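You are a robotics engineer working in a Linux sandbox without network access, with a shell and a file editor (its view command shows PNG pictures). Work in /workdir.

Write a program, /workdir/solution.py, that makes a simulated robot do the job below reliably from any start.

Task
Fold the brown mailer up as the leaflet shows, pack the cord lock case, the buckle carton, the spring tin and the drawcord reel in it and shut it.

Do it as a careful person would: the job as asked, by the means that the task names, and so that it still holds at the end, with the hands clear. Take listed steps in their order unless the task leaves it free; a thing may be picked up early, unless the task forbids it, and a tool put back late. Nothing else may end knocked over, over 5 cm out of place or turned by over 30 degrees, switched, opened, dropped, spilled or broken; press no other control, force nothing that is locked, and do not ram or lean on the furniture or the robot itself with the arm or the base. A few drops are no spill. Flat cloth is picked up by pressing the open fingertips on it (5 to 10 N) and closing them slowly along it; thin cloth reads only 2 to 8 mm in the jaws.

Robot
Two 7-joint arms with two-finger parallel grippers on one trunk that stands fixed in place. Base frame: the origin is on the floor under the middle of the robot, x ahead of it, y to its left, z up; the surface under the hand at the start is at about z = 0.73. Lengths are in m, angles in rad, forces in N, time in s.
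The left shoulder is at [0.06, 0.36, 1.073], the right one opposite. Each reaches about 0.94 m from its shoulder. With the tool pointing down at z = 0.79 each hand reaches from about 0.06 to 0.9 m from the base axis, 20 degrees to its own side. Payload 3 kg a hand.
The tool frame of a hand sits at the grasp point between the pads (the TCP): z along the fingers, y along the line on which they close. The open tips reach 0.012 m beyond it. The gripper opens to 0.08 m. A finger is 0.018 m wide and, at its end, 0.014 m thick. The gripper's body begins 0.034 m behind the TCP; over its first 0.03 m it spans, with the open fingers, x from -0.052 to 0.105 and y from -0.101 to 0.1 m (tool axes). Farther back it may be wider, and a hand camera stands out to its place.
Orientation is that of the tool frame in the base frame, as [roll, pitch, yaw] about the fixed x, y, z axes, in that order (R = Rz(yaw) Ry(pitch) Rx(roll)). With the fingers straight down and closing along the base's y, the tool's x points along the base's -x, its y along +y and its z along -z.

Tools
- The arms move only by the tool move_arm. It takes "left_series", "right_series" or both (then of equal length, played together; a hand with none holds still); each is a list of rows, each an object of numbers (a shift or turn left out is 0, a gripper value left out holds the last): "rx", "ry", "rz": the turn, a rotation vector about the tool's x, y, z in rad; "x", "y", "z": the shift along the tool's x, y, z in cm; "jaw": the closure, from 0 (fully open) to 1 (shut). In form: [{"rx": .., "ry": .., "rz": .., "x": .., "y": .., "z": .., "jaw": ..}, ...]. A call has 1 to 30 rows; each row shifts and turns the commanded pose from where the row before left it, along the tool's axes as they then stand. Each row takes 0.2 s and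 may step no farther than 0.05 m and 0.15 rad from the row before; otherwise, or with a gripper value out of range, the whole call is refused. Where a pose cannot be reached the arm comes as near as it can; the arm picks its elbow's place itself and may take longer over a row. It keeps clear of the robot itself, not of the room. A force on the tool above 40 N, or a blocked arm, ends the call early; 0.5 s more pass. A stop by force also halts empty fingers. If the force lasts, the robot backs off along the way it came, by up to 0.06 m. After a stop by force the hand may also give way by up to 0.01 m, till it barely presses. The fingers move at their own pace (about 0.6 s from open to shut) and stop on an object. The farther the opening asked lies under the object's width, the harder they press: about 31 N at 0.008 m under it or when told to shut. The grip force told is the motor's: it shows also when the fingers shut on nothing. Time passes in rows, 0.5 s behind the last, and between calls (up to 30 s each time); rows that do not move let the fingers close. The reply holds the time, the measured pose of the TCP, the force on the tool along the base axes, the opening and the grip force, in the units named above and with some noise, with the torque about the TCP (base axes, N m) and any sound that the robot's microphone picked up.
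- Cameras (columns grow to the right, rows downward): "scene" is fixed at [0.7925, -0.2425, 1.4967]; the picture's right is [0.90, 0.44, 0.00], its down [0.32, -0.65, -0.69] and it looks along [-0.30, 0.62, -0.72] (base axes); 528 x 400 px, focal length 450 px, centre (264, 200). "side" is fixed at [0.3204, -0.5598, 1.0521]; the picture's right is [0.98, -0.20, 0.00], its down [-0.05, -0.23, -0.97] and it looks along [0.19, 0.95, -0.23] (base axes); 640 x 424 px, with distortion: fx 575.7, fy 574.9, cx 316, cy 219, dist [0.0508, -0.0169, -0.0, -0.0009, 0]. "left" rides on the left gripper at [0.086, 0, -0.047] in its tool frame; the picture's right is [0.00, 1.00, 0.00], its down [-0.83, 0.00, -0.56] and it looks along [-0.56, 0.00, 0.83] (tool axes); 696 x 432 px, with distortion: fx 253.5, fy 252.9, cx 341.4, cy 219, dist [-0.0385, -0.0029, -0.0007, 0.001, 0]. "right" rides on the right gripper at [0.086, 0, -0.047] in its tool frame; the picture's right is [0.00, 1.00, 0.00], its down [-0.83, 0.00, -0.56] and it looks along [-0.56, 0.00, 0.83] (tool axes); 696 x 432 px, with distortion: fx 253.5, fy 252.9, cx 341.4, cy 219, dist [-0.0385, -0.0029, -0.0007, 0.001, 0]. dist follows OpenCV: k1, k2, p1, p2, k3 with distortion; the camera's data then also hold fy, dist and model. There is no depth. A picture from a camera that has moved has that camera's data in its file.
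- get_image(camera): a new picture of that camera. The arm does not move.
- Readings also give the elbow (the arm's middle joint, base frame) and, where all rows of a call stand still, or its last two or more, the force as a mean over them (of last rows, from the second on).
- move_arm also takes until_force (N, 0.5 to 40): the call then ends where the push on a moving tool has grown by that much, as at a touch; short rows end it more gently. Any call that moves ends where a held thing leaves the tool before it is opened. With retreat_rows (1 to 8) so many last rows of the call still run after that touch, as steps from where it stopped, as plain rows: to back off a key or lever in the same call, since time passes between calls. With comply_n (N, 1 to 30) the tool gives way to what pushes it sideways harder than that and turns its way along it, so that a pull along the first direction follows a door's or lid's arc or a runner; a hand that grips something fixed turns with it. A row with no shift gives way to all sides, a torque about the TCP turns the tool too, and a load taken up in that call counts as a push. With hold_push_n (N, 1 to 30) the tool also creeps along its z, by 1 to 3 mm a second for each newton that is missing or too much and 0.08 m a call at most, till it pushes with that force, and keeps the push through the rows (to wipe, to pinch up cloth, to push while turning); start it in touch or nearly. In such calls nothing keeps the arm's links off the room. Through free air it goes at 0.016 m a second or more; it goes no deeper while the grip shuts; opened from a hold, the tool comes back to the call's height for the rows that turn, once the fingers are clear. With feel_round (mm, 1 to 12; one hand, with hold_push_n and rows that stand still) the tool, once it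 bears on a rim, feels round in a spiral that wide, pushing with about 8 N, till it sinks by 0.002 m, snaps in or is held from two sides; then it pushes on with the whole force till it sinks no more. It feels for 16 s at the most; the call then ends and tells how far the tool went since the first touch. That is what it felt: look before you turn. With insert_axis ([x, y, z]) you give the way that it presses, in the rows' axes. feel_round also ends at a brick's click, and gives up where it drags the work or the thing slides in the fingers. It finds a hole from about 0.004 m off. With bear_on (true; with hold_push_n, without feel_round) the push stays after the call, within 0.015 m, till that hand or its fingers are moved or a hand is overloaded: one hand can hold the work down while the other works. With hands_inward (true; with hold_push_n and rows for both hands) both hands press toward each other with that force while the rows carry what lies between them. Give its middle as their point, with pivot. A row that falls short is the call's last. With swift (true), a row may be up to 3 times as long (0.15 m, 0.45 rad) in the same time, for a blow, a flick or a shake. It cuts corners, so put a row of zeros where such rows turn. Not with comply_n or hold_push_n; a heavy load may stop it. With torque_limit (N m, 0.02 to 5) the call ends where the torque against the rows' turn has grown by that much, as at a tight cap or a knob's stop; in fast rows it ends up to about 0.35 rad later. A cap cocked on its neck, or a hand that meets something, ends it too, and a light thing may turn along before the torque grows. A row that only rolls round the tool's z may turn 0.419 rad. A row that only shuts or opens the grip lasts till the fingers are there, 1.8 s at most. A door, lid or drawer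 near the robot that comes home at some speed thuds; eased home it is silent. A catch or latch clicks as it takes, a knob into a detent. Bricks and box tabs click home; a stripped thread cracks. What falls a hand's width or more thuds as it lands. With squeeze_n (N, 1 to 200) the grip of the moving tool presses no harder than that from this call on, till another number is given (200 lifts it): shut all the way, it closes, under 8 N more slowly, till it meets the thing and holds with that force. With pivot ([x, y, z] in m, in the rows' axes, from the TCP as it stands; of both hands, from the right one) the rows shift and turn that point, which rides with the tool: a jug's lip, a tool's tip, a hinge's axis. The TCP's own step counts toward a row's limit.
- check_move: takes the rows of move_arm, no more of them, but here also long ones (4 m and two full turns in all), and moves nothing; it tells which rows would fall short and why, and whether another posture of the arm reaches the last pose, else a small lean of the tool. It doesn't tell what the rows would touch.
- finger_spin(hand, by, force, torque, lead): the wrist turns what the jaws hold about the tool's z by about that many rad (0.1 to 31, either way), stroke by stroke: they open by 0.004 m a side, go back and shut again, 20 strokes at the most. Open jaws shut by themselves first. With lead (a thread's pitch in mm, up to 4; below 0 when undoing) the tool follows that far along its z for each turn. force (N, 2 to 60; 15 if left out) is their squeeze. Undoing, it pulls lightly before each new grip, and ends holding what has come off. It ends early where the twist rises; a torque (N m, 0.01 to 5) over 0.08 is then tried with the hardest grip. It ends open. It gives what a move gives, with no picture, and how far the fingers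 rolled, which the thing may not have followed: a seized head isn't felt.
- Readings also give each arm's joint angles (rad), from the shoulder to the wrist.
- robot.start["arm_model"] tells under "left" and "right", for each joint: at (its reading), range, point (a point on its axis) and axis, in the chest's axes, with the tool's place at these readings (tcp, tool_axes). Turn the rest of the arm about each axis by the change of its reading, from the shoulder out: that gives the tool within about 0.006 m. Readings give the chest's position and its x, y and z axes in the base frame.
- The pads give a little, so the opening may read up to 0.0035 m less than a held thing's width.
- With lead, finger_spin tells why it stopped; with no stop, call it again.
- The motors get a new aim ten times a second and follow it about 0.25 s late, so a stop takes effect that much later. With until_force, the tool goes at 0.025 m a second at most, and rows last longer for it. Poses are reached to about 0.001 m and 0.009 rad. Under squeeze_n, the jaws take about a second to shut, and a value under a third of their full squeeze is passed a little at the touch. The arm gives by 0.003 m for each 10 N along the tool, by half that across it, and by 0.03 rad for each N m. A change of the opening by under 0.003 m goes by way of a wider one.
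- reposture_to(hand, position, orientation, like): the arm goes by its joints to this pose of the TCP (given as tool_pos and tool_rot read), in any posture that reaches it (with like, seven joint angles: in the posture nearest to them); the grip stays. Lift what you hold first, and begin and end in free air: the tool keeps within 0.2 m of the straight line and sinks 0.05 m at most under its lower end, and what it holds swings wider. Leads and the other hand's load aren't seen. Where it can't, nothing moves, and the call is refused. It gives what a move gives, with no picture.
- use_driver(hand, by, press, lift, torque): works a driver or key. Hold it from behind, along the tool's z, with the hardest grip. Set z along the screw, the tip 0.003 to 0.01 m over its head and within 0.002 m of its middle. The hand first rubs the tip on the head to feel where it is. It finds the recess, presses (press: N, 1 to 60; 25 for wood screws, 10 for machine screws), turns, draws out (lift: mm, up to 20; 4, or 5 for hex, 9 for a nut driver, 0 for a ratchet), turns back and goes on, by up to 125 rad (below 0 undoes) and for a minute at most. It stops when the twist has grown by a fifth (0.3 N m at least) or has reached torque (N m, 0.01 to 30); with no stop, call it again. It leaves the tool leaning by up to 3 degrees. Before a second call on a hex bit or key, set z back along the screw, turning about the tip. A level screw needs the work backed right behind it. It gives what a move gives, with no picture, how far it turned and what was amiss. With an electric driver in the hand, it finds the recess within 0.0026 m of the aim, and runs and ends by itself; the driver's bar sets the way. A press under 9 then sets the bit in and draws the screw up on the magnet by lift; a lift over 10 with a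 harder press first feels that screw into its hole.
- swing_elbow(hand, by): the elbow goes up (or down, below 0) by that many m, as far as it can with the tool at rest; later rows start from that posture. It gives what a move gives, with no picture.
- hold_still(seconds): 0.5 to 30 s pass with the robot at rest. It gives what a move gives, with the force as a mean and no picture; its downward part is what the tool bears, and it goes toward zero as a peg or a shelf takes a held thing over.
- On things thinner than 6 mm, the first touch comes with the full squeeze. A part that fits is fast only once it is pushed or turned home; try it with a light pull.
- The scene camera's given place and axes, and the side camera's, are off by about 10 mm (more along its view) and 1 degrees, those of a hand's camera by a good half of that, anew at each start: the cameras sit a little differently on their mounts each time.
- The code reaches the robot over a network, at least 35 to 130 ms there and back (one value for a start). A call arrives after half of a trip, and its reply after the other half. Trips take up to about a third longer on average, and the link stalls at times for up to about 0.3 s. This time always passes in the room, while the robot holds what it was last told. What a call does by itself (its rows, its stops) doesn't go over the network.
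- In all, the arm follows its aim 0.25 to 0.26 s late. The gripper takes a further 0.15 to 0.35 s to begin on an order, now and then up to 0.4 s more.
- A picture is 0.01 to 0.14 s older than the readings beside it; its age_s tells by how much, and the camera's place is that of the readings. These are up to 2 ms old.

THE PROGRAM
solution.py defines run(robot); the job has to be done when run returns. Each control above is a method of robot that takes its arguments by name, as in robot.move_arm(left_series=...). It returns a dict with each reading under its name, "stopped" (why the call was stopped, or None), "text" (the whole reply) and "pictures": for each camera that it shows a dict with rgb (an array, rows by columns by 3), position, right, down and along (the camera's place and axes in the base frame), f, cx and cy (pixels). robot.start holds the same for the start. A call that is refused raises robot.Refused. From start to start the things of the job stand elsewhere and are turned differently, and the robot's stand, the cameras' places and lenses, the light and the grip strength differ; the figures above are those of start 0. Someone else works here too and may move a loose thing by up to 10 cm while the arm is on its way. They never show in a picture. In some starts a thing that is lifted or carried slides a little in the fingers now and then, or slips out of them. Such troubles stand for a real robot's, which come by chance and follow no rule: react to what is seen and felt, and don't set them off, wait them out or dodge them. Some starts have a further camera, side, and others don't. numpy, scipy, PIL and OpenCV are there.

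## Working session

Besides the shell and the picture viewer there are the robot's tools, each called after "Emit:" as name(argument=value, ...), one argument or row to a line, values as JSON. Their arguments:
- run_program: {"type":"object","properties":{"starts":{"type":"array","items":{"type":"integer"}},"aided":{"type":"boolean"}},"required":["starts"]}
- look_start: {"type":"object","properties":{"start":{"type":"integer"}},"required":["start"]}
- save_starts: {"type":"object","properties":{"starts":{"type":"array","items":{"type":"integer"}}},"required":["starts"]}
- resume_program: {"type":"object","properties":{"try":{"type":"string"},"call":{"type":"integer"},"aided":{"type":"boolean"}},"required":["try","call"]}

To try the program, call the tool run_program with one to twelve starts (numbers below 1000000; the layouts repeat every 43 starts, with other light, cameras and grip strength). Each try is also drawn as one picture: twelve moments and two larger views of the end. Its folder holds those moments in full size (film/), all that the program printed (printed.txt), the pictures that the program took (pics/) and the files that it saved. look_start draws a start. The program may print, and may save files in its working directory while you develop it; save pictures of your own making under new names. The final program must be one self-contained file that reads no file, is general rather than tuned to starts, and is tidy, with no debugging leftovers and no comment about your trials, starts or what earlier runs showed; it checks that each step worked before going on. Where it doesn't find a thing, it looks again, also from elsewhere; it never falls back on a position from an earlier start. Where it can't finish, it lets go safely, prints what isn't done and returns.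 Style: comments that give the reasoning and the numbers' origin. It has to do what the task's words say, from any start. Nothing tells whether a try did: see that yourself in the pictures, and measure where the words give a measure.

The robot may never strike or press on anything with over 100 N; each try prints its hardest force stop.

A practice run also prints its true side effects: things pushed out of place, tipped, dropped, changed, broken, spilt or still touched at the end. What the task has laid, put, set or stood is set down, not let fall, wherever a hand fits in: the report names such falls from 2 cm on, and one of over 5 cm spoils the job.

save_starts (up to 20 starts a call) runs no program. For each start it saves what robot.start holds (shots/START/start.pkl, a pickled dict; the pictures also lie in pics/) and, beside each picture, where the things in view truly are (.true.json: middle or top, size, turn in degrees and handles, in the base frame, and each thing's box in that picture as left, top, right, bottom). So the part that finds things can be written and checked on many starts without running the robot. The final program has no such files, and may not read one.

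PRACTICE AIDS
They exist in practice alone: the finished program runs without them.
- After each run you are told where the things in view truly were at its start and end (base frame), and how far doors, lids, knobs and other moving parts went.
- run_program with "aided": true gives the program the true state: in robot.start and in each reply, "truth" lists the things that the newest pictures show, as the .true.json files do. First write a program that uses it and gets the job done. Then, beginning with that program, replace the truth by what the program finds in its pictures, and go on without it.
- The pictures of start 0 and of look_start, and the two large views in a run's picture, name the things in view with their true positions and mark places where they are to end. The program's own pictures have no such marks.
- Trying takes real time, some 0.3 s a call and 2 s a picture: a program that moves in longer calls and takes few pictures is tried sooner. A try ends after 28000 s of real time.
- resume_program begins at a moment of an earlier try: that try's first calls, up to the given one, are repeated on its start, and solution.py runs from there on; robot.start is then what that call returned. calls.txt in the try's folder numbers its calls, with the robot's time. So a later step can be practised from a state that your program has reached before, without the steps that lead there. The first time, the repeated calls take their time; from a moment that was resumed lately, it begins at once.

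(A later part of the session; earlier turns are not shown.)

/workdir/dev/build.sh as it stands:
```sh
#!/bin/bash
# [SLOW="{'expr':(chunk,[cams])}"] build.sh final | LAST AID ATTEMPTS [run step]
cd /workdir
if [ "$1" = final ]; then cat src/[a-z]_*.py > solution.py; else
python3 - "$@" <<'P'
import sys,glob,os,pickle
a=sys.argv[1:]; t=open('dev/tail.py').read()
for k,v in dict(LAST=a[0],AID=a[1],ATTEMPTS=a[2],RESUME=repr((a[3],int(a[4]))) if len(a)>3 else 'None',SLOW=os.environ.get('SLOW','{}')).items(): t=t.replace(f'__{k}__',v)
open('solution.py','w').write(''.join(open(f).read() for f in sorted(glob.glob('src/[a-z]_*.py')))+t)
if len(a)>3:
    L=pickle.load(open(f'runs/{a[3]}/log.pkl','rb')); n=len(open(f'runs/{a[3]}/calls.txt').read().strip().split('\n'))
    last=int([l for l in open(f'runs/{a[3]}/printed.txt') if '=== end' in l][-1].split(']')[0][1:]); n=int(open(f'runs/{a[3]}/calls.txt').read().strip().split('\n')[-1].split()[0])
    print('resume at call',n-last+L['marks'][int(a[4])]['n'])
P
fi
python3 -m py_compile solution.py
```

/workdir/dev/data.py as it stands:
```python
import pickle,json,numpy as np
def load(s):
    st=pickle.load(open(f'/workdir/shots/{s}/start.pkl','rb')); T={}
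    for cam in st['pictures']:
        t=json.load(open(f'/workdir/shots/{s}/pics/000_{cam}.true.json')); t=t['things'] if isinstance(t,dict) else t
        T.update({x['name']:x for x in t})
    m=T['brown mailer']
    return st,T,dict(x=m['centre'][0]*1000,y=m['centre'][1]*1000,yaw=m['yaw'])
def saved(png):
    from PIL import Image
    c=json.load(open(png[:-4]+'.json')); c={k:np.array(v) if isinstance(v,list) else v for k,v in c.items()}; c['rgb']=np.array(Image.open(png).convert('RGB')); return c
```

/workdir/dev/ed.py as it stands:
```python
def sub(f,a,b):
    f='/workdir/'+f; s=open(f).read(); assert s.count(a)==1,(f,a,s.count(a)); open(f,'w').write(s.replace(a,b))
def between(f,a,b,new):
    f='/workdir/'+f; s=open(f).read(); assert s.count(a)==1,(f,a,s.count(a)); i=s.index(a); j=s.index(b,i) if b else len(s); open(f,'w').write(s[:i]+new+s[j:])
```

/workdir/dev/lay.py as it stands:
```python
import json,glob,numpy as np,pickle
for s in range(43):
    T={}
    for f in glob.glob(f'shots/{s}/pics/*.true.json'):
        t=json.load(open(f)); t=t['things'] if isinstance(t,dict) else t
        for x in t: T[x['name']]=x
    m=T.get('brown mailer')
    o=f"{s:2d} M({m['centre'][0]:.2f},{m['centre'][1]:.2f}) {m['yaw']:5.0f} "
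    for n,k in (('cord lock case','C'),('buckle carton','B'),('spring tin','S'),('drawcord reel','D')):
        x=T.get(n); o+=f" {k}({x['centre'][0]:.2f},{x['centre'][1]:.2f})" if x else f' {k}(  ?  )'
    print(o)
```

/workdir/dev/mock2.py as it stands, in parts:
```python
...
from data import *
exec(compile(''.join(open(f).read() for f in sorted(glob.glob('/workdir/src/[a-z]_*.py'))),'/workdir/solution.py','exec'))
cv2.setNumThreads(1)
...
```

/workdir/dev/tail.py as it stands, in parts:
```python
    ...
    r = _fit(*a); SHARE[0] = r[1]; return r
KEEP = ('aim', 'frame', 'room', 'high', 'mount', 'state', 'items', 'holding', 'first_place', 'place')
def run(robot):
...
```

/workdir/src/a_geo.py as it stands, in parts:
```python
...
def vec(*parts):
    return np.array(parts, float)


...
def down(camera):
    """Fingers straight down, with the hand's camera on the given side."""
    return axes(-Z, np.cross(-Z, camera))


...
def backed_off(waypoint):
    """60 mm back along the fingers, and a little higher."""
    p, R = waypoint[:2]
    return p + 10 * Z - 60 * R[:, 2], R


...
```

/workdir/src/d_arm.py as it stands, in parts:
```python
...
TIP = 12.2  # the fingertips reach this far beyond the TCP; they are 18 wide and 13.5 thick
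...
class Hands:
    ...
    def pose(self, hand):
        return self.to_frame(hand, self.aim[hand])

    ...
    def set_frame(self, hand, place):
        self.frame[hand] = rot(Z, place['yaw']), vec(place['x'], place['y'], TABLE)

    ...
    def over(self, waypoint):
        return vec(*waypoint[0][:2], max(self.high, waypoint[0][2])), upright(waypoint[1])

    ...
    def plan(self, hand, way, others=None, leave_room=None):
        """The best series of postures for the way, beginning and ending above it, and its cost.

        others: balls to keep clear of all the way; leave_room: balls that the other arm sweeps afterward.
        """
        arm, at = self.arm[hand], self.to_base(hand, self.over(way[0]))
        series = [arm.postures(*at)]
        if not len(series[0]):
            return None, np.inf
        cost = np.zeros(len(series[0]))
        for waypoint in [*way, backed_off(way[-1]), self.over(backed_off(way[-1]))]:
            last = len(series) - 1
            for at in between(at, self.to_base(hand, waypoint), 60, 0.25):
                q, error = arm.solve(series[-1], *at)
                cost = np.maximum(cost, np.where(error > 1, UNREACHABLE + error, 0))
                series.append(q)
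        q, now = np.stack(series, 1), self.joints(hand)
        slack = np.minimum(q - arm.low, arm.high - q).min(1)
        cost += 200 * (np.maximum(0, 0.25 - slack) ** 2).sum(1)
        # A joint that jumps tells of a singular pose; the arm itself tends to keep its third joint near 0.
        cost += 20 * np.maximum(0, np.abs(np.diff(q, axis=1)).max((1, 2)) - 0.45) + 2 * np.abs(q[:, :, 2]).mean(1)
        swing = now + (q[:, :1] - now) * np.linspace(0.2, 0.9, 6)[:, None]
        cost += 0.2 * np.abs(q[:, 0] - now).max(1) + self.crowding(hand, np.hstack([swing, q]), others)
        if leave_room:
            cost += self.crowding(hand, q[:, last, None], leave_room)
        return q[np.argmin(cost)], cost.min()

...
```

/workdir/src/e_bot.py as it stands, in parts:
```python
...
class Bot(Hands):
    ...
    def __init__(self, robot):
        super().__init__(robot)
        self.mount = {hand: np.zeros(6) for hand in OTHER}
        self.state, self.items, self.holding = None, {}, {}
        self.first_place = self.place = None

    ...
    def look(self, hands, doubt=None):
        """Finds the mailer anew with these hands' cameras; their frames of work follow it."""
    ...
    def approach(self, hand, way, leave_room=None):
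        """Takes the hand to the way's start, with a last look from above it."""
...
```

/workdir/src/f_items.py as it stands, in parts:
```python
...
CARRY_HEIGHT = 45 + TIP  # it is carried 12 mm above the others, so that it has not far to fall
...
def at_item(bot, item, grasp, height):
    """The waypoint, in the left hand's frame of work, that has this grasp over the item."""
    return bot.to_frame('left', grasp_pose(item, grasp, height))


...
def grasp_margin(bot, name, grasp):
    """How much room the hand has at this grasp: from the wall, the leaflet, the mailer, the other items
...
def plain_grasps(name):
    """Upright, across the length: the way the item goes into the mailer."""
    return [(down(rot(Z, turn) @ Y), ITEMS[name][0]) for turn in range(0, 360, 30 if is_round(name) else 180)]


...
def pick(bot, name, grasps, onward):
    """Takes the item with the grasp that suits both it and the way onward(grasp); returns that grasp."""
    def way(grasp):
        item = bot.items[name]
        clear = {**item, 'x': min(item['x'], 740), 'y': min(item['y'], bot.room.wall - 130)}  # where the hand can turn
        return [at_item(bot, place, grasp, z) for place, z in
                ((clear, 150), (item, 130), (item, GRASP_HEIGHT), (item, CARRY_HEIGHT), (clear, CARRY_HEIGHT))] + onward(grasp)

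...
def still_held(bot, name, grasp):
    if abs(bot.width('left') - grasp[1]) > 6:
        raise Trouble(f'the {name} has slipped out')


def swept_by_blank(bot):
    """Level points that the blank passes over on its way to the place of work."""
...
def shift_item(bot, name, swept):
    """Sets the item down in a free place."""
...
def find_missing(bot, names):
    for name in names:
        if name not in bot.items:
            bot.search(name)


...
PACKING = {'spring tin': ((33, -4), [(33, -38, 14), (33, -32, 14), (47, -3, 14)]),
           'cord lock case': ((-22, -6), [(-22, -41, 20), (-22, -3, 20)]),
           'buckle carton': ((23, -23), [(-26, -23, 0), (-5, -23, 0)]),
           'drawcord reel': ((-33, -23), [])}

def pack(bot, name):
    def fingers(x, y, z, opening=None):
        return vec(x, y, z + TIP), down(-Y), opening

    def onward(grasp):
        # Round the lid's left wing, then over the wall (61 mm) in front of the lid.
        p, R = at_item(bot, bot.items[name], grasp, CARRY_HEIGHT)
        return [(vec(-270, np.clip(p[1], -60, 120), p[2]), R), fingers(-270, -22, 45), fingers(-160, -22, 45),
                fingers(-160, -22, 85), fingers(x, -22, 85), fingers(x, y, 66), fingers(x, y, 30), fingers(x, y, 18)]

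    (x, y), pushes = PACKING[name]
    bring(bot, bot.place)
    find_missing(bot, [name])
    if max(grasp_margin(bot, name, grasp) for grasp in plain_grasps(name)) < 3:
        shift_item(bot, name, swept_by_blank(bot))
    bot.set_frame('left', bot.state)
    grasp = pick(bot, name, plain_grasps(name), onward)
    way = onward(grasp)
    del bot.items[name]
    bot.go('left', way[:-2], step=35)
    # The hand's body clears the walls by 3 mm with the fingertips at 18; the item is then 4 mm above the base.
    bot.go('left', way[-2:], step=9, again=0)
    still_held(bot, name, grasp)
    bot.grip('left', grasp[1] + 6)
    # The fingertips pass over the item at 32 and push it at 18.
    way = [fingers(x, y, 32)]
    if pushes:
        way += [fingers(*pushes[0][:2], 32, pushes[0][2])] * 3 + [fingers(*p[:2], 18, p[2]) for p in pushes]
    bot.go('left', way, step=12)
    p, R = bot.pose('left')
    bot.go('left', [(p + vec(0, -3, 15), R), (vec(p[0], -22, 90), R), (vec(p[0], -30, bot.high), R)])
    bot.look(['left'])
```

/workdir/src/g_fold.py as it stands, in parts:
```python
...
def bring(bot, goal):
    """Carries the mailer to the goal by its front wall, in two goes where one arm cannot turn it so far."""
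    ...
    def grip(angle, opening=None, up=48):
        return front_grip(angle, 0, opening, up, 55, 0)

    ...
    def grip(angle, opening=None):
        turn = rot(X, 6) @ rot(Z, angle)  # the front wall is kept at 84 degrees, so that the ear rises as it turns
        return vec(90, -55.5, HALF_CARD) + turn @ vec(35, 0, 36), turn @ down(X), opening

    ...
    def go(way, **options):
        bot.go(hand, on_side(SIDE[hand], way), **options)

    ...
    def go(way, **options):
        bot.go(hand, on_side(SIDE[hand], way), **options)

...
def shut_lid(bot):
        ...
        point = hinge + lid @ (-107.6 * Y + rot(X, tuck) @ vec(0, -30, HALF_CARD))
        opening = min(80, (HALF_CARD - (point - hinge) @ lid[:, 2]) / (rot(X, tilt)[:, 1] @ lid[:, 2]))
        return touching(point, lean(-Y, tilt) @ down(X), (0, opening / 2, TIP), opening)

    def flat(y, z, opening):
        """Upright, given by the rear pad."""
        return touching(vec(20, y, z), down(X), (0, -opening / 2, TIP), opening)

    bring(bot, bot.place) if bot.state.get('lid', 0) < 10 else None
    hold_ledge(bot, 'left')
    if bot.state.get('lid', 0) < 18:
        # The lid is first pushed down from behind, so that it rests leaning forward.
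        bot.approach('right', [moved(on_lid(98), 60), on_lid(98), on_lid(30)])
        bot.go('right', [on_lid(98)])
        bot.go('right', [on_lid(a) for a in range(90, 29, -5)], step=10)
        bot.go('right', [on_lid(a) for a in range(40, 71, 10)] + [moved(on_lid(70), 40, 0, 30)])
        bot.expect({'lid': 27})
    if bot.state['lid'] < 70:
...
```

```bash
cd /workdir/dev; python3 lay.py | cut -c1-24 | tr '\n' ';'; sed -e 's/^    _, worker, variant, hold, swept = min(options.*/    print([(round(o[0]),o[1][0],o[3][0][0].tolist()) for o in options])\n&/' ../src/g_fold.py > /tmp/g_fold.py; sed -e "s#''.join(open(f).read()#''.join(open(f.replace('/workdir/src/g_','/tmp/g_')).read()#" mock2.py > mock3.py; LAST=2 python3 mock3.py 18 8 14
```

```text
[(33, 'l', [35.0, 35.0, 50.0]), (17, 'l', [35.0, 35.0, 50.0]), (28, 'l', [-30.0, 66.0, 50.0]), (31, 'l', [-30.0, 66.0, 50.0]), (41, 'r', [35.0, 35.0, 50.0]), (43, 'r', [35.0, 35.0, 50.0]), (48, 'r', [-30.0, 66.0, 50.0]), (59, 'r', [-30.0, 66.0, 50.0]), (31, 'r', [35.0, 35.0, 50.0]), (19, 'r', [35.0, 35.0, 50.0]), (28, 'r', [-30.0, 66.0, 50.0]), (16, 'r', [-30.0, 66.0, 50.0]), (25, 'r', [-35.0, 35.0, 50.0]), (26, 'r', [-35.0, 35.0, 50.0]), (60, 'r', [30.0, 66.0, 50.0]), (47, 'r', [30.0, 66.0, 50.0]), (25, 'r', [-35.0, 35.0, 50.0]), (12, 'r', [-35.0, 35.0, 50.0]), (26, 'r', [30.0, 66.0, 50.0]), (39, 'r', [30.0, 66.0, 50.0])]
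18 X401/490 Y24 sim 76 cpu 15 [s]  1:r1 2:c38g-45
[(83, 'l', [35.0, 35.0, 50.0]), (87, 'l', [35.0, 35.0, 50.0]), (207, 'l', [-30.0, 66.0, 50.0]), (205, 'l', [-30.0, 66.0, 50.0]), (83, 'l', [-35.0, 35.0, 50.0]), (86, 'l', [-35.0, 35.0, 50.0]), (84, 'l', [30.0, 66.0, 50.0]), (84, 'l', [30.0, 66.0, 50.0]), (23, 'r', [35.0, 35.0, 50.0]), (25, 'r', [35.0, 35.0, 50.0]), (20, 'r', [-30.0, 66.0, 50.0]), (20, 'r', [-30.0, 66.0, 50.0]), (26, 'r', [35.0, 35.0, 50.0]), (15, 'r', [35.0, 35.0, 50.0]), (7, 'r', [-30.0, 66.0, 50.0]), (7, 'r', [-30.0, 66.0, 50.0]), (32, 'r', [-35.0, 35.0, 50.0]), (30, 'r', [-35.0, 35.0, 50.0]), (94, 'r', [30.0, 66.0, 50.0]), (72, 'r', [30.0, 66.0, 50.0]), (27, 'r', [-35.0, 35.0, 50.0]), (18, 'r', [-35.0, 35.0, 50.0]), (59, 'r', [30.0, 66.0, 50.0]), (79, 'r', [30.0, 66.0, 50.0])]
8 X420/490 Y78 sim 61 cpu 13 []  2:c13g-27
[(7, 'l', [35.0, 35.0, 50.0]), (9, 'l', [35.0, 35.0, 50.0]), (24, 'l', [-30.0, 66.0, 50.0]), (20, 'l', [-30.0, 66.0, 50.0]), (31, 'l', [35.0, 35.0, 50.0]), (15, 'l', [35.0, 35.0, 50.0]), (20, 'l', [-30.0, 66.0, 50.0]), (24, 'l', [-30.0, 66.0, 50.0]), (9, 'r', [35.0, 35.0, 50.0]), (11, 'r', [35.0, 35.0, 50.0]), (13, 'r', [-30.0, 66.0, 50.0]), (14, 'r', [-30.0, 66.0, 50.0]), (26, 'r', [35.0, 35.0, 50.0]), (15, 'r', [35.0, 35.0, 50.0]), (9, 'r', [-30.0, 66.0, 50.0]), (8, 'r', [-30.0, 66.0, 50.0]), (16, 'r', [-35.0, 35.0, 50.0]), (16, 'r', [-35.0, 35.0, 50.0]), (68, 'r', [30.0, 66.0, 50.0]), (54, 'r', [30.0, 66.0, 50.0]), (25, 'r', [-35.0, 35.0, 50.0]), (16, 'r', [-35.0, 35.0, 50.0]), (44, 'r', [30.0, 66.0, 50.0]), (61, 'r', [30.0, 66.0, 50.0])]
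14 X417/490 Y30 sim 75 cpu 13 [b]  2:c18g-18s0.00j0.7Traceback (most recent call last):
  File "/workdir/dev/lay.py", line 8, in <module>
    o=f"{s:2d} M({m['centre'][0]:.2f},{m['centre'][1]:.2f}) {m['yaw']:5.0f} "
                  ~^^^^^^^^^^
TypeError: 'NoneType' object is not subscriptable
```

```bash
cd /workdir; python3 - <<'P'
import sys; sys.path.insert(0,'/workdir/dev')
from ed import *
sub('src/d_arm.py',"""        for waypoint in [*way, backed_off(way[-1]), self.over(backed_off(way[-1]))]:
            last = len(series) - 1
""","""        ends = []
        for waypoint in [*way, backed_off(way[-1]), self.over(backed_off(way[-1]))]:
""")
sub('src/d_arm.py',"""                series.append(q)
""","""                series.append(q)
            ends.append(len(series) - 1)
""")
sub('src/d_arm.py',"q[:, last, None], leave_room","q[:, ends[-3], None], leave_room")
P
cd dev; (LAST=3 timeout 500 python3 mock2.py 8 14 1 10 > /tmp/m1.txt 2>&1 &  LAST=2 timeout 500 python3 mock2.py -v 18 8 > /tmp/m2.txt 2>&1; wait); cat /tmp/m1.txt /tmp/m2.txt
```

```text
8 X420/490 Y78 sim 115 cpu 17 []  2:g-33
14 X417/490 Y30 sim 125 cpu 16 [b]  2:s0.00
1 X420/490 Y84 sim 129 cpu 18 [c] 
10 X389/490 Y32 sim 114 cpu 18 []  2:s0.00
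0 finding the things sim 18 cpu 6.7 cost 4.9 gap 101 room 32 slack 0.10 jump 0.00
1 making room sim 15 cpu 2.2 cost 11.4 gap 233 room 1 slack 0.25 jump 0.15
      ('raise_front', 1248, 'arm') (-32, (23, 8), array([ 0.8, -0.2,  0. ,  2.7,  0.3,  0.7, -1.3]), array([-0.1,  1. ,  0.9,  2.1, -0.6,  0.8, -2. ]))
      ('raise_front', 1263, 'room') (-8, ('wall', 2, -8), array([ 1.6, -0.4, -0.5,  2.9, -0.3,  0.7, -1.7]), array([-0.1,  1. ,  0.9,  2.1, -0.6,  0.8, -2. ]))
      ('park', 881, 'room') (-8, ('wall', 2, -8), array([ 1.6, -0.4, -0.5,  2.9, -0.3,  0.7, -1.7]), array([-0.1,  1. ,  0.9,  2.1, -0.6,  0.8, -2. ]))
2 raising the front wall sim 43 cpu 5.1 cost 44.5 gap -32 room -8 slack 0.13 jump 0.43
18 X401/490 Y24 sim 76 cpu 14 [s]  1:r1 2:c45g-32r-8
0 finding the things sim 18 cpu 6.1 cost 3.9 gap 106 room 15 slack 0.12 jump 0.00
1 making room sim 0 cpu 0.1 cost 0.0 gap 999 room 999 slack 9.00 jump 0.00
      ('raise_front', 1248, 'arm') (-1, (7, 16), array([-0.4,  0.7,  0.6,  2.4,  0.2,  0.3,  1.1]), array([ 0.2,  0.5,  0.9,  2.1, -0.7,  1.1, -0.9]))
      ('raise_front', 1250, 'arm') (-1, (7, 7), array([-0.4,  0.7,  0.6,  2.4,  0.2,  0.3,  1.1]), array([ 0.3,  1.1,  0.9,  1.9, -1.2,  0.9, -0.7]))
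      ('raise_front', 1256, 'arm') (-2, (7, 7), array([-0.4,  0.7,  0.6,  2.4,  0.2,  0.3,  1.1]), array([ 0.3,  1.1,  0.9,  1.9, -1.2,  0.9, -0.7]))
      ('park', 881, 'arm') (-33, (7, 15), array([-0.4,  0.7,  0.6,  2.4,  0.2,  0.3,  1.1]), array([ 0. ,  0.7,  1.2,  2. , -0.8,  1.2, -0.9]))
2 raising the front wall sim 43 cpu 5.8 cost 11.2 gap -33 room 76 slack 0.44 jump 0.16
8 X420/490 Y78 sim 61 cpu 12 []  2:g-33
```

```bash
cd /workdir; python3 - <<'P'
import sys; sys.path.insert(0,'/workdir/dev')
from ed import *
between('src/f_items.py','def pack(bot, name):',None,'''def fingers(x, y, z, opening=None):
    """Upright in the mailer, closing along its length; z is the fingertips' height."""
    return vec(x, y, z + TIP), down(-Y), opening


def put_in(bot, name, x, y):
    def onward(grasp):
        # Round the lid's left wing, then over the wall (61 mm) in front of the lid.
        p, R = at_item(bot, bot.items[name], grasp, CARRY_HEIGHT)
        return [(vec(-270, np.clip(p[1], -60, 120), p[2]), R), fingers(-270, -22, 45), fingers(-160, -22, 45),
                fingers(-160, -22, 85), fingers(x, -22, 85), fingers(x, y, 66), fingers(x, y, 30), fingers(x, y, 18)]

    bring(bot, bot.place)
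    find_missing(bot, [name])
    if max(grasp_margin(bot, name, grasp) for grasp in plain_grasps(name)) < 3:
        shift_item(bot, name, swept_by_blank(bot))
    bot.set_frame('left', bot.state)
    grasp = pick(bot, name, plain_grasps(name), onward)
    way = onward(grasp)
    del bot.items[name]
    bot.go('left', way[:-2], step=35)
    # The hand's body clears the walls by 3 mm with the fingertips at 18; the item is then 4 mm above the base.
    bot.go('left', way[-2:], step=9, again=0)
    still_held(bot, name, grasp)
    bot.grip('left', grasp[1] + 6)
    bot.packed.append(name)


def pack(bot, name):
    (x, y), pushes = PACKING[name]
    if name in bot.packed:
        bot.approach('left', [fingers(x, -22, 90)])
    else:
        put_in(bot, name, x, y)
    # The fingertips pass over the item at 32 and push it at 18.
    way = [fingers(x, y, 32)]
    if pushes:
        way += [fingers(*pushes[0][:2], 32, pushes[0][2])] * 3 + [fingers(*p[:2], 18, p[2]) for p in pushes]
    bot.go('left', way, step=12)
    p, R = bot.pose('left')
    bot.go('left', [(p + vec(0, -3, 15), R), (vec(p[0], -22, 90), R), (vec(p[0], -30, bot.high), R)])
    bot.look(['left'])
''')
sub('src/e_bot.py',"self.state, self.items, self.holding = None, {}, {}","self.state, self.items, self.holding, self.packed = None, {}, {}, []")
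sub('dev/tail.py',"'holding', 'first_place'","'holding', 'packed', 'first_place'")
sub('src/g_fold.py',"""    bring(bot, bot.place) if bot.state.get('lid', 0) < 10 else None
""","""    if bot.state.get('lid', 0) < 10:
        bring(bot, bot.place)
""")
P
dev/build.sh 99 0 4
```

```text
(no output)
```

Emit:
run_program(
  starts=[1,3],
  aided=true,
)

```text
start 1: the program ran to its end; ended at 700 s after 344 calls; force stops 4, the hardest at 43 N; side effects: none; picture: runs/052_start1/film.png
truly, at the start (base frame, m): brown mailer middle [0.407, 0.123, 0.731], turned -76.0 degrees; cord lock case middle [0.71, 0.515, 0.741], turned -104.0 degrees; brown mailer inside top [0.411, 0.124, 0.733], turned -76.0 degrees; buckle carton middle [0.647, 0.332, 0.74], turned 173.0 degrees; spring tin middle [0.52, 0.343, 0.74], turned -155.0 degrees; drawcord reel middle [0.427, 0.523, 0.74], turned 56.0 degrees; brown mailer right back ear middle [0.516, 0.033, 0.731], turned to 0.0 degrees (shut 90.0, open 0.0); brown mailer back wall middle [0.489, 0.144, 0.731], turned to -0.0 degrees (shut 90.0, open 0.0); brown mailer right lid wing middle [0.596, 0.065, 0.731], turned to 0.0 degrees (shut 90.0, open 0.0); brown mailer right outer wall middle [0.438, 0.004, 0.731], turned to -0.0 degrees (shut 90.0, open 0.0); brown mailer right wall top middle [0.446, -0.027, 0.731], turned to 0.0 degrees (shut 90.0, open 0.0); brown mailer lid middle [0.569, 0.165, 0.731], turned to -0.0 degrees (shut 90.0, open 0.0); brown mailer right inner wall middle [0.454, -0.058, 0.731], turned to 0.0 degrees (shut 90.0, open 0.0); brown mailer right front ear middle [0.355, -0.009, 0.731], turned to -0.0 degrees (shut 90.0, open 0.0); brown mailer tuck flap middle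 [0.646, 0.185, 0.731], turned to -0.0 degrees (shut 90.0, open 0.0); brown mailer front wall middle [0.326, 0.102, 0.731], turned to 0.0 degrees (shut 90.0, open 0.0)
truly, at the end (base frame, m): brown mailer middle [0.477, 0.078, 0.731], turned -90.0 degrees; cord lock case middle [0.709, 0.476, 0.741], turned 173.0 degrees; brown mailer inside top [0.481, 0.078, 0.733], turned -90.0 degrees; buckle carton middle [0.647, 0.332, 0.74], turned 173.0 degrees; spring tin middle [0.52, 0.343, 0.74], turned -155.0 degrees; drawcord reel middle [0.427, 0.523, 0.74], turned 56.0 degrees; brown mailer tuck flap middle [0.573, 0.078, 0.917], turned to -0.2 degrees (shut 90.0, open 0.0); brown mailer left lid wing middle [0.562, 0.181, 0.84], turned to -0.7 degrees (shut 90.0, open 0.0); brown mailer lid middle [0.562, 0.078, 0.839], turned to 13.1 degrees (shut 90.0, open 0.0); brown mailer left inner wall middle [0.477, 0.245, 0.789], turned to 0.8 degrees (shut 90.0, open 0.0); brown mailer left back ear middle [0.521, 0.175, 0.766], turned to 74.2 degrees (shut 90.0, open 0.0); brown mailer right lid wing middle [0.564, -0.025, 0.839], turned to -5.2 degrees (shut 90.0, open 0.0); brown mailer left wall top middle [0.477, 0.22, 0.769], turned to 0.7 degrees (shut 90.0, open 0.0); liner ring middle [0.478, -0.226, 0.75], turned -92.0 degrees; brown mailer right inner wall middle [0.478, -0.038, 0.787], turned to 63.4 degrees (shut 90.0, open 0.0); brown mailer right wall top middle [0.478, -0.062, 0.769], turned to 49.3 degrees (shut 90.0, open 0.0)
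truly, parts that move: brown mailer right back ear turns from 90 (shut) to 0 (open) degrees: 0 at the start, -1 to 136.1 on the way, 68.5 at the end; brown mailer back wall turns from 90 (shut) to 0 (open) degrees: -0 at the start, -0.1 to 135 on the way, 68.3 at the end; brown mailer right lid wing turns from 90 (shut) to 0 (open) degrees: 0 at the start, -5.2 to 2.2 on the way, -5.2 at the end; brown mailer right outer wall turns from 90 (shut) to 0 (open) degrees: -0 at the start, -0.5 to 90.4 on the way, 36.2 at the end; brown mailer right wall top turns from 90 (shut) to 0 (open) degrees: 0 at the start, -0.4 to 91.3 on the way, 49.3 at the end; brown mailer lid turns from 90 (shut) to 0 (open) degrees: -0 at the start, -0.1 to 21.9 on the way, 13.1 at the end; brown mailer right inner wall turns from 90 (shut) to 0 (open) degrees: 0 at the start, 0 to 111.6 on the way, 63.4 at the end; brown mailer right front ear turns from 90 (shut) to 0 (open) degrees: -0 at the start, -0 to 104 on the way, 72.4 at the end
=69 rW=-5? rO=36 rP=49 L=14 rI=64 rfe=72 F=58? lbe=74 lO=37? lfe=68? M(-3,-1,2) y-0 t1 q [-0.7  0.6  0.8  2.6 -0.4  0.  -1.1]
[338] STOP stopped in row 4 (right hand): the force on the tool passed its limit at 40 N (the readings are from after the stop); the commanded pose is now the me
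[339] STOP stopped in row 3 (right hand): the force on the tool passed its limit at 40 N (the readings are from after the stop); the commanded pose is now the me
[340] STOP stopped in row 4 (right hand): the force on the tool passed its limit at 43 N (the readings are from after the stop); the commanded pose is now the me
[340]     after_stop:699 r [238 -26  31] e [0. 0. 0.] F [-1.7  0.3  3.3] w 0.0 | rbe=69? B=68 rW=-5? rO=36 rP=49 L=14 rI=64 rfe=72 F=58? lbe=74 lO=37? lfe=68? M(-2,-0,2) y-0 t1 q [-0.5  0.6  0.7  2.6 -0.4 -0.  -1.1]
[340]     after_stop:699 r [238 -26  31] e [0. 0. 0.] F [-1.7  0.3  3.3] w 0.0 | rbe=69? B=68 rW=-5? rO=36 rP=49 L=14 rI=64 rfe=72 F=58? lbe=74 lO=37? lfe=68? M(-2,-0,2) y-0 t1 q [-0.5  0.6  0.7  2.6 -0.4 -0.  -1.1]
[340]     roll_right:1637 r [238 -26  31] e [0. 0. 0.] F [-1.7  0.3  3.3] w 0.0 | rbe=69? B=68 rW=-5? rO=36 rP=49 L=14 rI=64 rfe=72 F=58? lbe=74 lO=37? lfe=68? M(-2,-0,2) y-0 t1 q [-0.5  0.6  0.7  2.6 -0.4 -0.  -1.1]
rolling in the right wall: stopped in row 4 (right hand): the force on the tool passed its limit at 43 N (the readings are from after the stop); the commanded pose is now the measured one
[341]     release:888 l [-115   84  210] e [ 0.5 -1.6  0.2] F [ 0.3  0.1 -0.7] w 50.4 | rbe=68 B=68? rW=-5? rO=36 rP=49 L=13 rI=63 rfe=72 F=58? lbe=74? lO=37? lfe=68? M(2,-13,1) y0 t0 q [ 1.1  0.4 -1.   2.2  1.2  1.3  1. ]
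[342]     let_go:897 l [-115   84  294] e [ 0.3 -1.6  0.6] F [-0.5  0.1 -0.6] w 50.4 | rbe=68 B=68? rW=-5 rO=36 rP=49 L=13? rI=63 rfe=72 F=58? lbe=74? lO=37? lfe=68? M(2,-13,1) y0 t0 q [ 1.8  0.3 -1.5  2.1  0.4  1.   1.6]
[343]     release:888 r [261 -28 101] e [ 1.5  0.3 -0.6] F [-0.2 -0.5  0.3] w 50.4 | rbe=68 B=68? rW=-5? rO=36 rP=49 L=13? rI=63 rfe=72 F=58? lbe=74? lO=37? lfe=68? M(-3,-0,1) y-0 t0 q [-1.   0.5  1.1  2.7 -0.4  0.1 -1.1]
[344]     let_go:897 r [261 -28 294] e [ 3.1  0.7 -3.4] F [-0.6 -0.2  0.8] w 50.4 | rbe=68? B=68? rW=-5 rO=36? rP=49 L=13 rI=63 rfe=72? F=58? lbe=74 lO=37? lfe=68? M(-3,-0,1) y-0 t0 q [-1.8  0.5  2.2  2.5 -0.5  1.  -0.8]
Not done: rolling in the right wall
[344] === end t=700 real 1240 rbe=68? B=68? rW=-5 rO=36? rP=49 L=13 rI=63 rfe=72? F=58? lbe=74 lO=37? lfe=68? M(2,-13,1) y0 t0

start 3: the program ran to its end; ended at 923 s after 456 calls; force stops 0; side effects: none; picture: runs/052_start3/film.png
truly, at the start (base frame, m): brown mailer middle [0.573, 0.222, 0.731], turned 127.0 degrees; cord lock case middle [0.57, 0.44, 0.741], turned 166.0 degrees; brown mailer inside top [0.57, 0.22, 0.733], turned 127.0 degrees; buckle carton middle [0.432, 0.491, 0.74], turned 53.0 degrees; spring tin middle [0.711, 0.405, 0.74], turned -156.0 degrees; drawcord reel middle [0.668, 0.574, 0.74], turned 146.0 degrees; brown mailer right inner wall middle [0.462, 0.372, 0.731], turned to 0.0 degrees (shut 90.0, open 0.0); brown mailer tuck flap middle [0.375, 0.075, 0.731], turned to -0.0 degrees (shut 90.0, open 0.0); brown mailer right wall top middle [0.481, 0.346, 0.731], turned to 0.0 degrees (shut 90.0, open 0.0); brown mailer lid middle [0.439, 0.122, 0.731], turned to -0.0 degrees (shut 90.0, open 0.0); brown mailer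 left lid wing middle [0.5, 0.039, 0.731], turned to 0.0 degrees (shut 90.0, open 0.0); brown mailer right back ear middle [0.438, 0.264, 0.731], turned to 0.0 degrees (shut 90.0, open 0.0); brown mailer right outer wall middle [0.5, 0.32, 0.731], turned to -0.0 degrees (shut 90.0, open 0.0); liner ring middle [0.475, -0.115, 0.75], turned -90.0 degrees; brown mailer right lid wing middle [0.377, 0.205, 0.731], turned to 0.0 degrees (shut 90.0, open 0.0); brown mailer back wall middle [0.505, 0.172, 0.731], turned to -0.0 degrees (shut 90.0, open 0.0)
truly, at the end (base frame, m): brown mailer middle [0.517, 0.201, 0.731], turned -69.0 degrees; cord lock case middle [0.532, 0.229, 0.744], turned 111.0 degrees; brown mailer inside top [0.521, 0.203, 0.733], turned -69.0 degrees; buckle carton middle [0.51, 0.154, 0.743], turned 112.0 degrees; spring tin middle [0.556, 0.17, 0.743], turned -104.0 degrees; drawcord reel middle [0.48, 0.223, 0.743], turned 137.0 degrees; brown mailer left lid wing middle [0.492, 0.278, 0.806], turned to 95.1 degrees (shut 90.0, open 0.0); brown mailer left wall top middle [0.485, 0.286, 0.789], turned to 94.7 degrees (shut 90.0, open 0.0); brown mailer tuck flap middle [0.47, 0.183, 0.858], turned to 28.0 degrees (shut 90.0, open 0.0); brown mailer right lid wing middle [0.549, 0.127, 0.805], turned to 93.4 degrees (shut 90.0, open 0.0); brown mailer lid middle [0.533, 0.208, 0.822], turned to 57.7 degrees (shut 90.0, open 0.0); brown mailer right wall top middle [0.549, 0.117, 0.79], turned to 80.0 degrees (shut 90.0, open 0.0); brown mailer left back ear middle [0.516, 0.297, 0.761], turned to 89.4 degrees (shut 90.0, open 0.0); brown mailer left outer wall middle [0.483, 0.289, 0.761], turned to 89.5 degrees (shut 90.0, open 0.0); brown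 mailer left inner wall middle [0.486, 0.282, 0.76], turned to 84.6 degrees (shut 90.0, open 0.0); brown mailer left front ear middle [0.455, 0.274, 0.76], turned to 89.5 degrees (shut 90.0, open 0.0)
truly, parts that move: brown mailer right inner wall turns from 90 (shut) to 0 (open) degrees: 0 at the start, 0 to 111.5 on the way, 99.2 at the end; brown mailer tuck flap turns from 90 (shut) to 0 (open) degrees: -0 at the start, -1.9 to 78.5 on the way, 28 at the end; brown mailer right wall top turns from 90 (shut) to 0 (open) degrees: 0 at the start, -0.9 to 93.7 on the way, 80 at the end; brown mailer lid turns from 90 (shut) to 0 (open) degrees: -0 at the start, -1.3 to 93 on the way, 57.7 at the end; brown mailer left lid wing turns from 90 (shut) to 0 (open) degrees: 0 at the start, -3.6 to 172 on the way, 95.1 at the end; brown mailer right back ear turns from 90 (shut) to 0 (open) degrees: 0 at the start, -1.4 to 141.3 on the way, 89.5 at the end; brown mailer right outer wall turns from 90 (shut) to 0 (open) degrees: -0 at the start, -0.6 to 92.9 on the way, 89.6 at the end; brown mailer right lid wing turns from 90 (shut) to 0 (open) degrees: 0 at the start, -0.7 to 172 on the way, 93.4 at the end
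2(+28)
[444]     approach:873 r [ 20 -22 199] e [-0.6  0.2 -0.2] F [ 0.7 -0.3 -0.4] w 24.7 | rI=99? T=29 rP=80? L=57 lW=95 rbe=90? rO=90? rW=94? B=85 lbe=89 lO=90 lP=95 lI=85 F=89 rfe=90? lfe=90 M(0,6,1) y0 t0 q [ 0.9  0.5  0.   1.7 -0.1  0.8 -0.9]
[445]     shut_lid:1763 r [ 20 -27  85] e [0.9 1.  0.2] F [-1.9 -1.4  0.3] w 52.7 | rI=99? T=48 rP=80? L=85 lW=95 rbe=90? rO=90? rW=94 B=85? lbe=89 lO=90 lP=95 lI=85 F=89 rfe=90? lfe=90 M(-2,12,1) y3 t0 q [ 1.   0.7 -0.1  1.9 -0.3  0.4 -0.7]
[446]     shut_lid:1767 r [ 20 -29  76] e [0.8 1.1 2. ] F [ 0.4 -1.2  4.1] w 60.6 | rI=99? T=35 rP=80 L=90 lW=95 rbe=90? rO=90? rW=94? B=85? lbe=89 lO=90 lP=95 lI=85 F=89 rfe=90? lfe=90 M(-2,12,1) y3 t0 q [ 0.8  0.7  0.1  1.7 -0.1  0.7 -0.9]
[447]     shut_lid:1768 r [ 20 -35  92] e [0.7 0.5 1.5] F [-0.5  0.3  0.7] w 0.0 | rI=99? T=38 rP=80 L=85 lW=97 rbe=90? rO=90? rW=94? B=85? lbe=89 lO=90 lP=95 lI=85 F=89 rfe=90? lfe=90 M(-5,17,1) y6 t0 q [ 0.8  0.7  0.1  1.7 -0.1  0.7 -0.9]
[448]     shut_lid:1771 r [ 20 -35  72] e [0.  0.9 4.8] F [-0.1 -4.7  8.5] w 0.0 | rI=99? T=13 rP=80? L=93 lW=95 rbe=90? rO=90? rW=94? B=85? lbe=89 lO=90 lP=95 lI=85 F=89 rfe=90 lfe=90 M(-5,17,1) y6 t0 q [ 0.8  0.7  0.1  1.7 -0.1  0.7 -0.9]
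[450]     shut_lid:1773 r [ 20 -35 215] e [ 2.4  1.9 -0.2] F [ 0.3  0.1 -0.3] w 0.0 | rI=99? T=28 rP=80? L=86 lW=95 rbe=90? rO=90? rW=94? B=85 lbe=89 lO=90 lP=95 lI=85 F=89 rfe=90? lfe=90 M(-5,17,1) y6 t0 q [ 0.8  0.5  0.1  1.7 -0.1  0.9 -0.9]
[451]     release:888 l [-160  -17   93] e [ 1.1 -1.   0.2] F [ 0.8 -0.3 -0.3] w 63.3 | rI=99? T=28 rP=80? L=58 lW=95 rbe=90? rO=90? rW=93 B=85? lbe=89 lO=90 lP=95 lI=85 F=89 rfe=90? lfe=90 M(-3,14,1) y5 t0 q [-0.5  0.5  0.   2.5  1.4  1.4  0.1]
[452]     shut_lid:1775 l [-160  -17  215] e [ 0.8 -0.5 -0.9] F [0.1 0.5 0.3] w 63.3 | rI=99? T=28 rP=80 L=58 lW=95 rbe=90? rO=90? rW=93 B=85? lbe=89? lO=90 lP=95 lI=85 F=89 rfe=90? lfe=90 M(-3,14,1) y5 t0 q [-0.3 -0.3  0.2  2.8  1.   0.8  1. ]
[453]    swing l cost 0.6 [ 0.  -0.3 -0.1  2.5 -0.   1.  -1.6] 
[454]    swing r cost 0.1 [ 0.7  0.   0.   2.1 -0.   1.  -0.9] 
[456] LOOK lr 1.00 err(0.7,-1.1) -0.1 F153(+64) L59(+1) B85(-0) R1(+1) lbe82(-7) lfe124(+35) lO90(+1) rbe82(-7) rfe111(+21) rO138(+48) rP86(+6) rI69(-30) lP5(-90) lI70(-14) T28(+0) lW96(+1) rW122(+29)
shutting the lid: the lid has not stayed shut
Not done: shutting the lid
[456] === end t=923 real 1514 rI=99? T=28 rP=80 L=58 lW=95 rbe=90? rO=90? rW=93 B=85? lbe=89 lO=90 lP=95 lI=85 F=89? rfe=90? lfe=90 M(-1,1,1) y0 t0
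```

```bash
cd /workdir; for r in 052_start1 052_start3; do ls runs/$r/pics | wc -l; grep -E "===|^[a-zA-Z]|STOP|NOTE" runs/$r/printed.txt | cut -c1-170; done
```

```text
120
[0] === 0 finding the things t=0 real 0
[14] === 1 making room t=26 real 47
[21] STOP stopped in row 5 (left hand): the held thing left the tool; the commanded pose is now the measured one
making room: stopped in row 5 (left hand): the held thing left the tool; the commanded pose is now the measured one
[42] === 2 raising the front wall t=86 real 99
[62] === 3 bending the back crease t=137 real 162
bending the back crease: the front stands at 97 degrees
[98] === 4 raising the back wall t=205 real 256
[115] === 5 folding in the left ears t=248 real 347
[156] === 6 folding in the right ears t=330 real 527
[196] === 7 rolling in the right wall t=411 real 699
rolling in the right wall: the right outer wall stands at 51 degrees
[270] STOP stopped in row 3 (right hand): the force on the tool passed its limit at 40 N (the readings are from after the stop); the commanded pose is now the me
rolling in the right wall: the mailer does not look as it should
rolling in the right wall: the right hand fell short
[338] STOP stopped in row 4 (right hand): the force on the tool passed its limit at 40 N (the readings are from after the stop); the commanded pose is now the me
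[339] STOP stopped in row 3 (right hand): the force on the tool passed its limit at 40 N (the readings are from after the stop); the commanded pose is now the me
[340] STOP stopped in row 4 (right hand): the force on the tool passed its limit at 43 N (the readings are from after the stop); the commanded pose is now the me
rolling in the right wall: stopped in row 4 (right hand): the force on the tool passed its limit at 43 N (the readings are from after the stop); the commanded pose is now
Not done: rolling in the right wall
[344] === end t=700 real 1240 rbe=68? B=68? rW=-5 rO=36? rP=49 L=13 rI=63 rfe=72? F=58? lbe=74 lO=37? lfe=68? M(2,-13,1) y0 t0
178
[0] === 0 finding the things t=0 real 0
[14] === 1 making room t=28 real 48
[25] === 2 raising the front wall t=58 real 71
[45] === 3 bending the back crease t=106 real 130
[97] === 4 raising the back wall t=212 real 278
[115] === 5 folding in the left ears t=258 real 361
[156] === 6 folding in the right ears t=339 real 528
[195] === 7 rolling in the right wall t=420 real 693
[219] NOTE ['heard: click, click']
[221] === 8 rolling in the left wall t=466 real 803
[242] NOTE ['heard: click, click']
[250] === 9 packing the spring tin t=525 real 965
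[263] === 10 packing the cord lock case t=550 real 993
[280] === 11 packing the buckle carton t=582 real 1031
[293] === 12 packing the drawcord reel t=606 real 1059
[306] === 13 bending the tuck t=629 real 1087
bending the tuck: the tuck stands at 25 degrees
[328] === 14 bending the left wing t=670 real 1156
[344] === 15 bending the right wing t=702 real 1206
[362] === 16 shutting the lid t=732 real 1259
shutting the lid: the lid has not stayed shut
shutting the lid: the lid has not stayed shut
shutting the lid: the lid has not stayed shut
shutting the lid: the lid has not stayed shut
Not done: shutting the lid
[456] === end t=923 real 1514 rI=99? T=28 rP=80 L=58 lW=95 rbe=90? rO=90? rW=93 B=85? lbe=89 lO=90 lP=95 lI=85 F=89? rfe=90? lfe=90 M(-1,1,1) y0 t0
```

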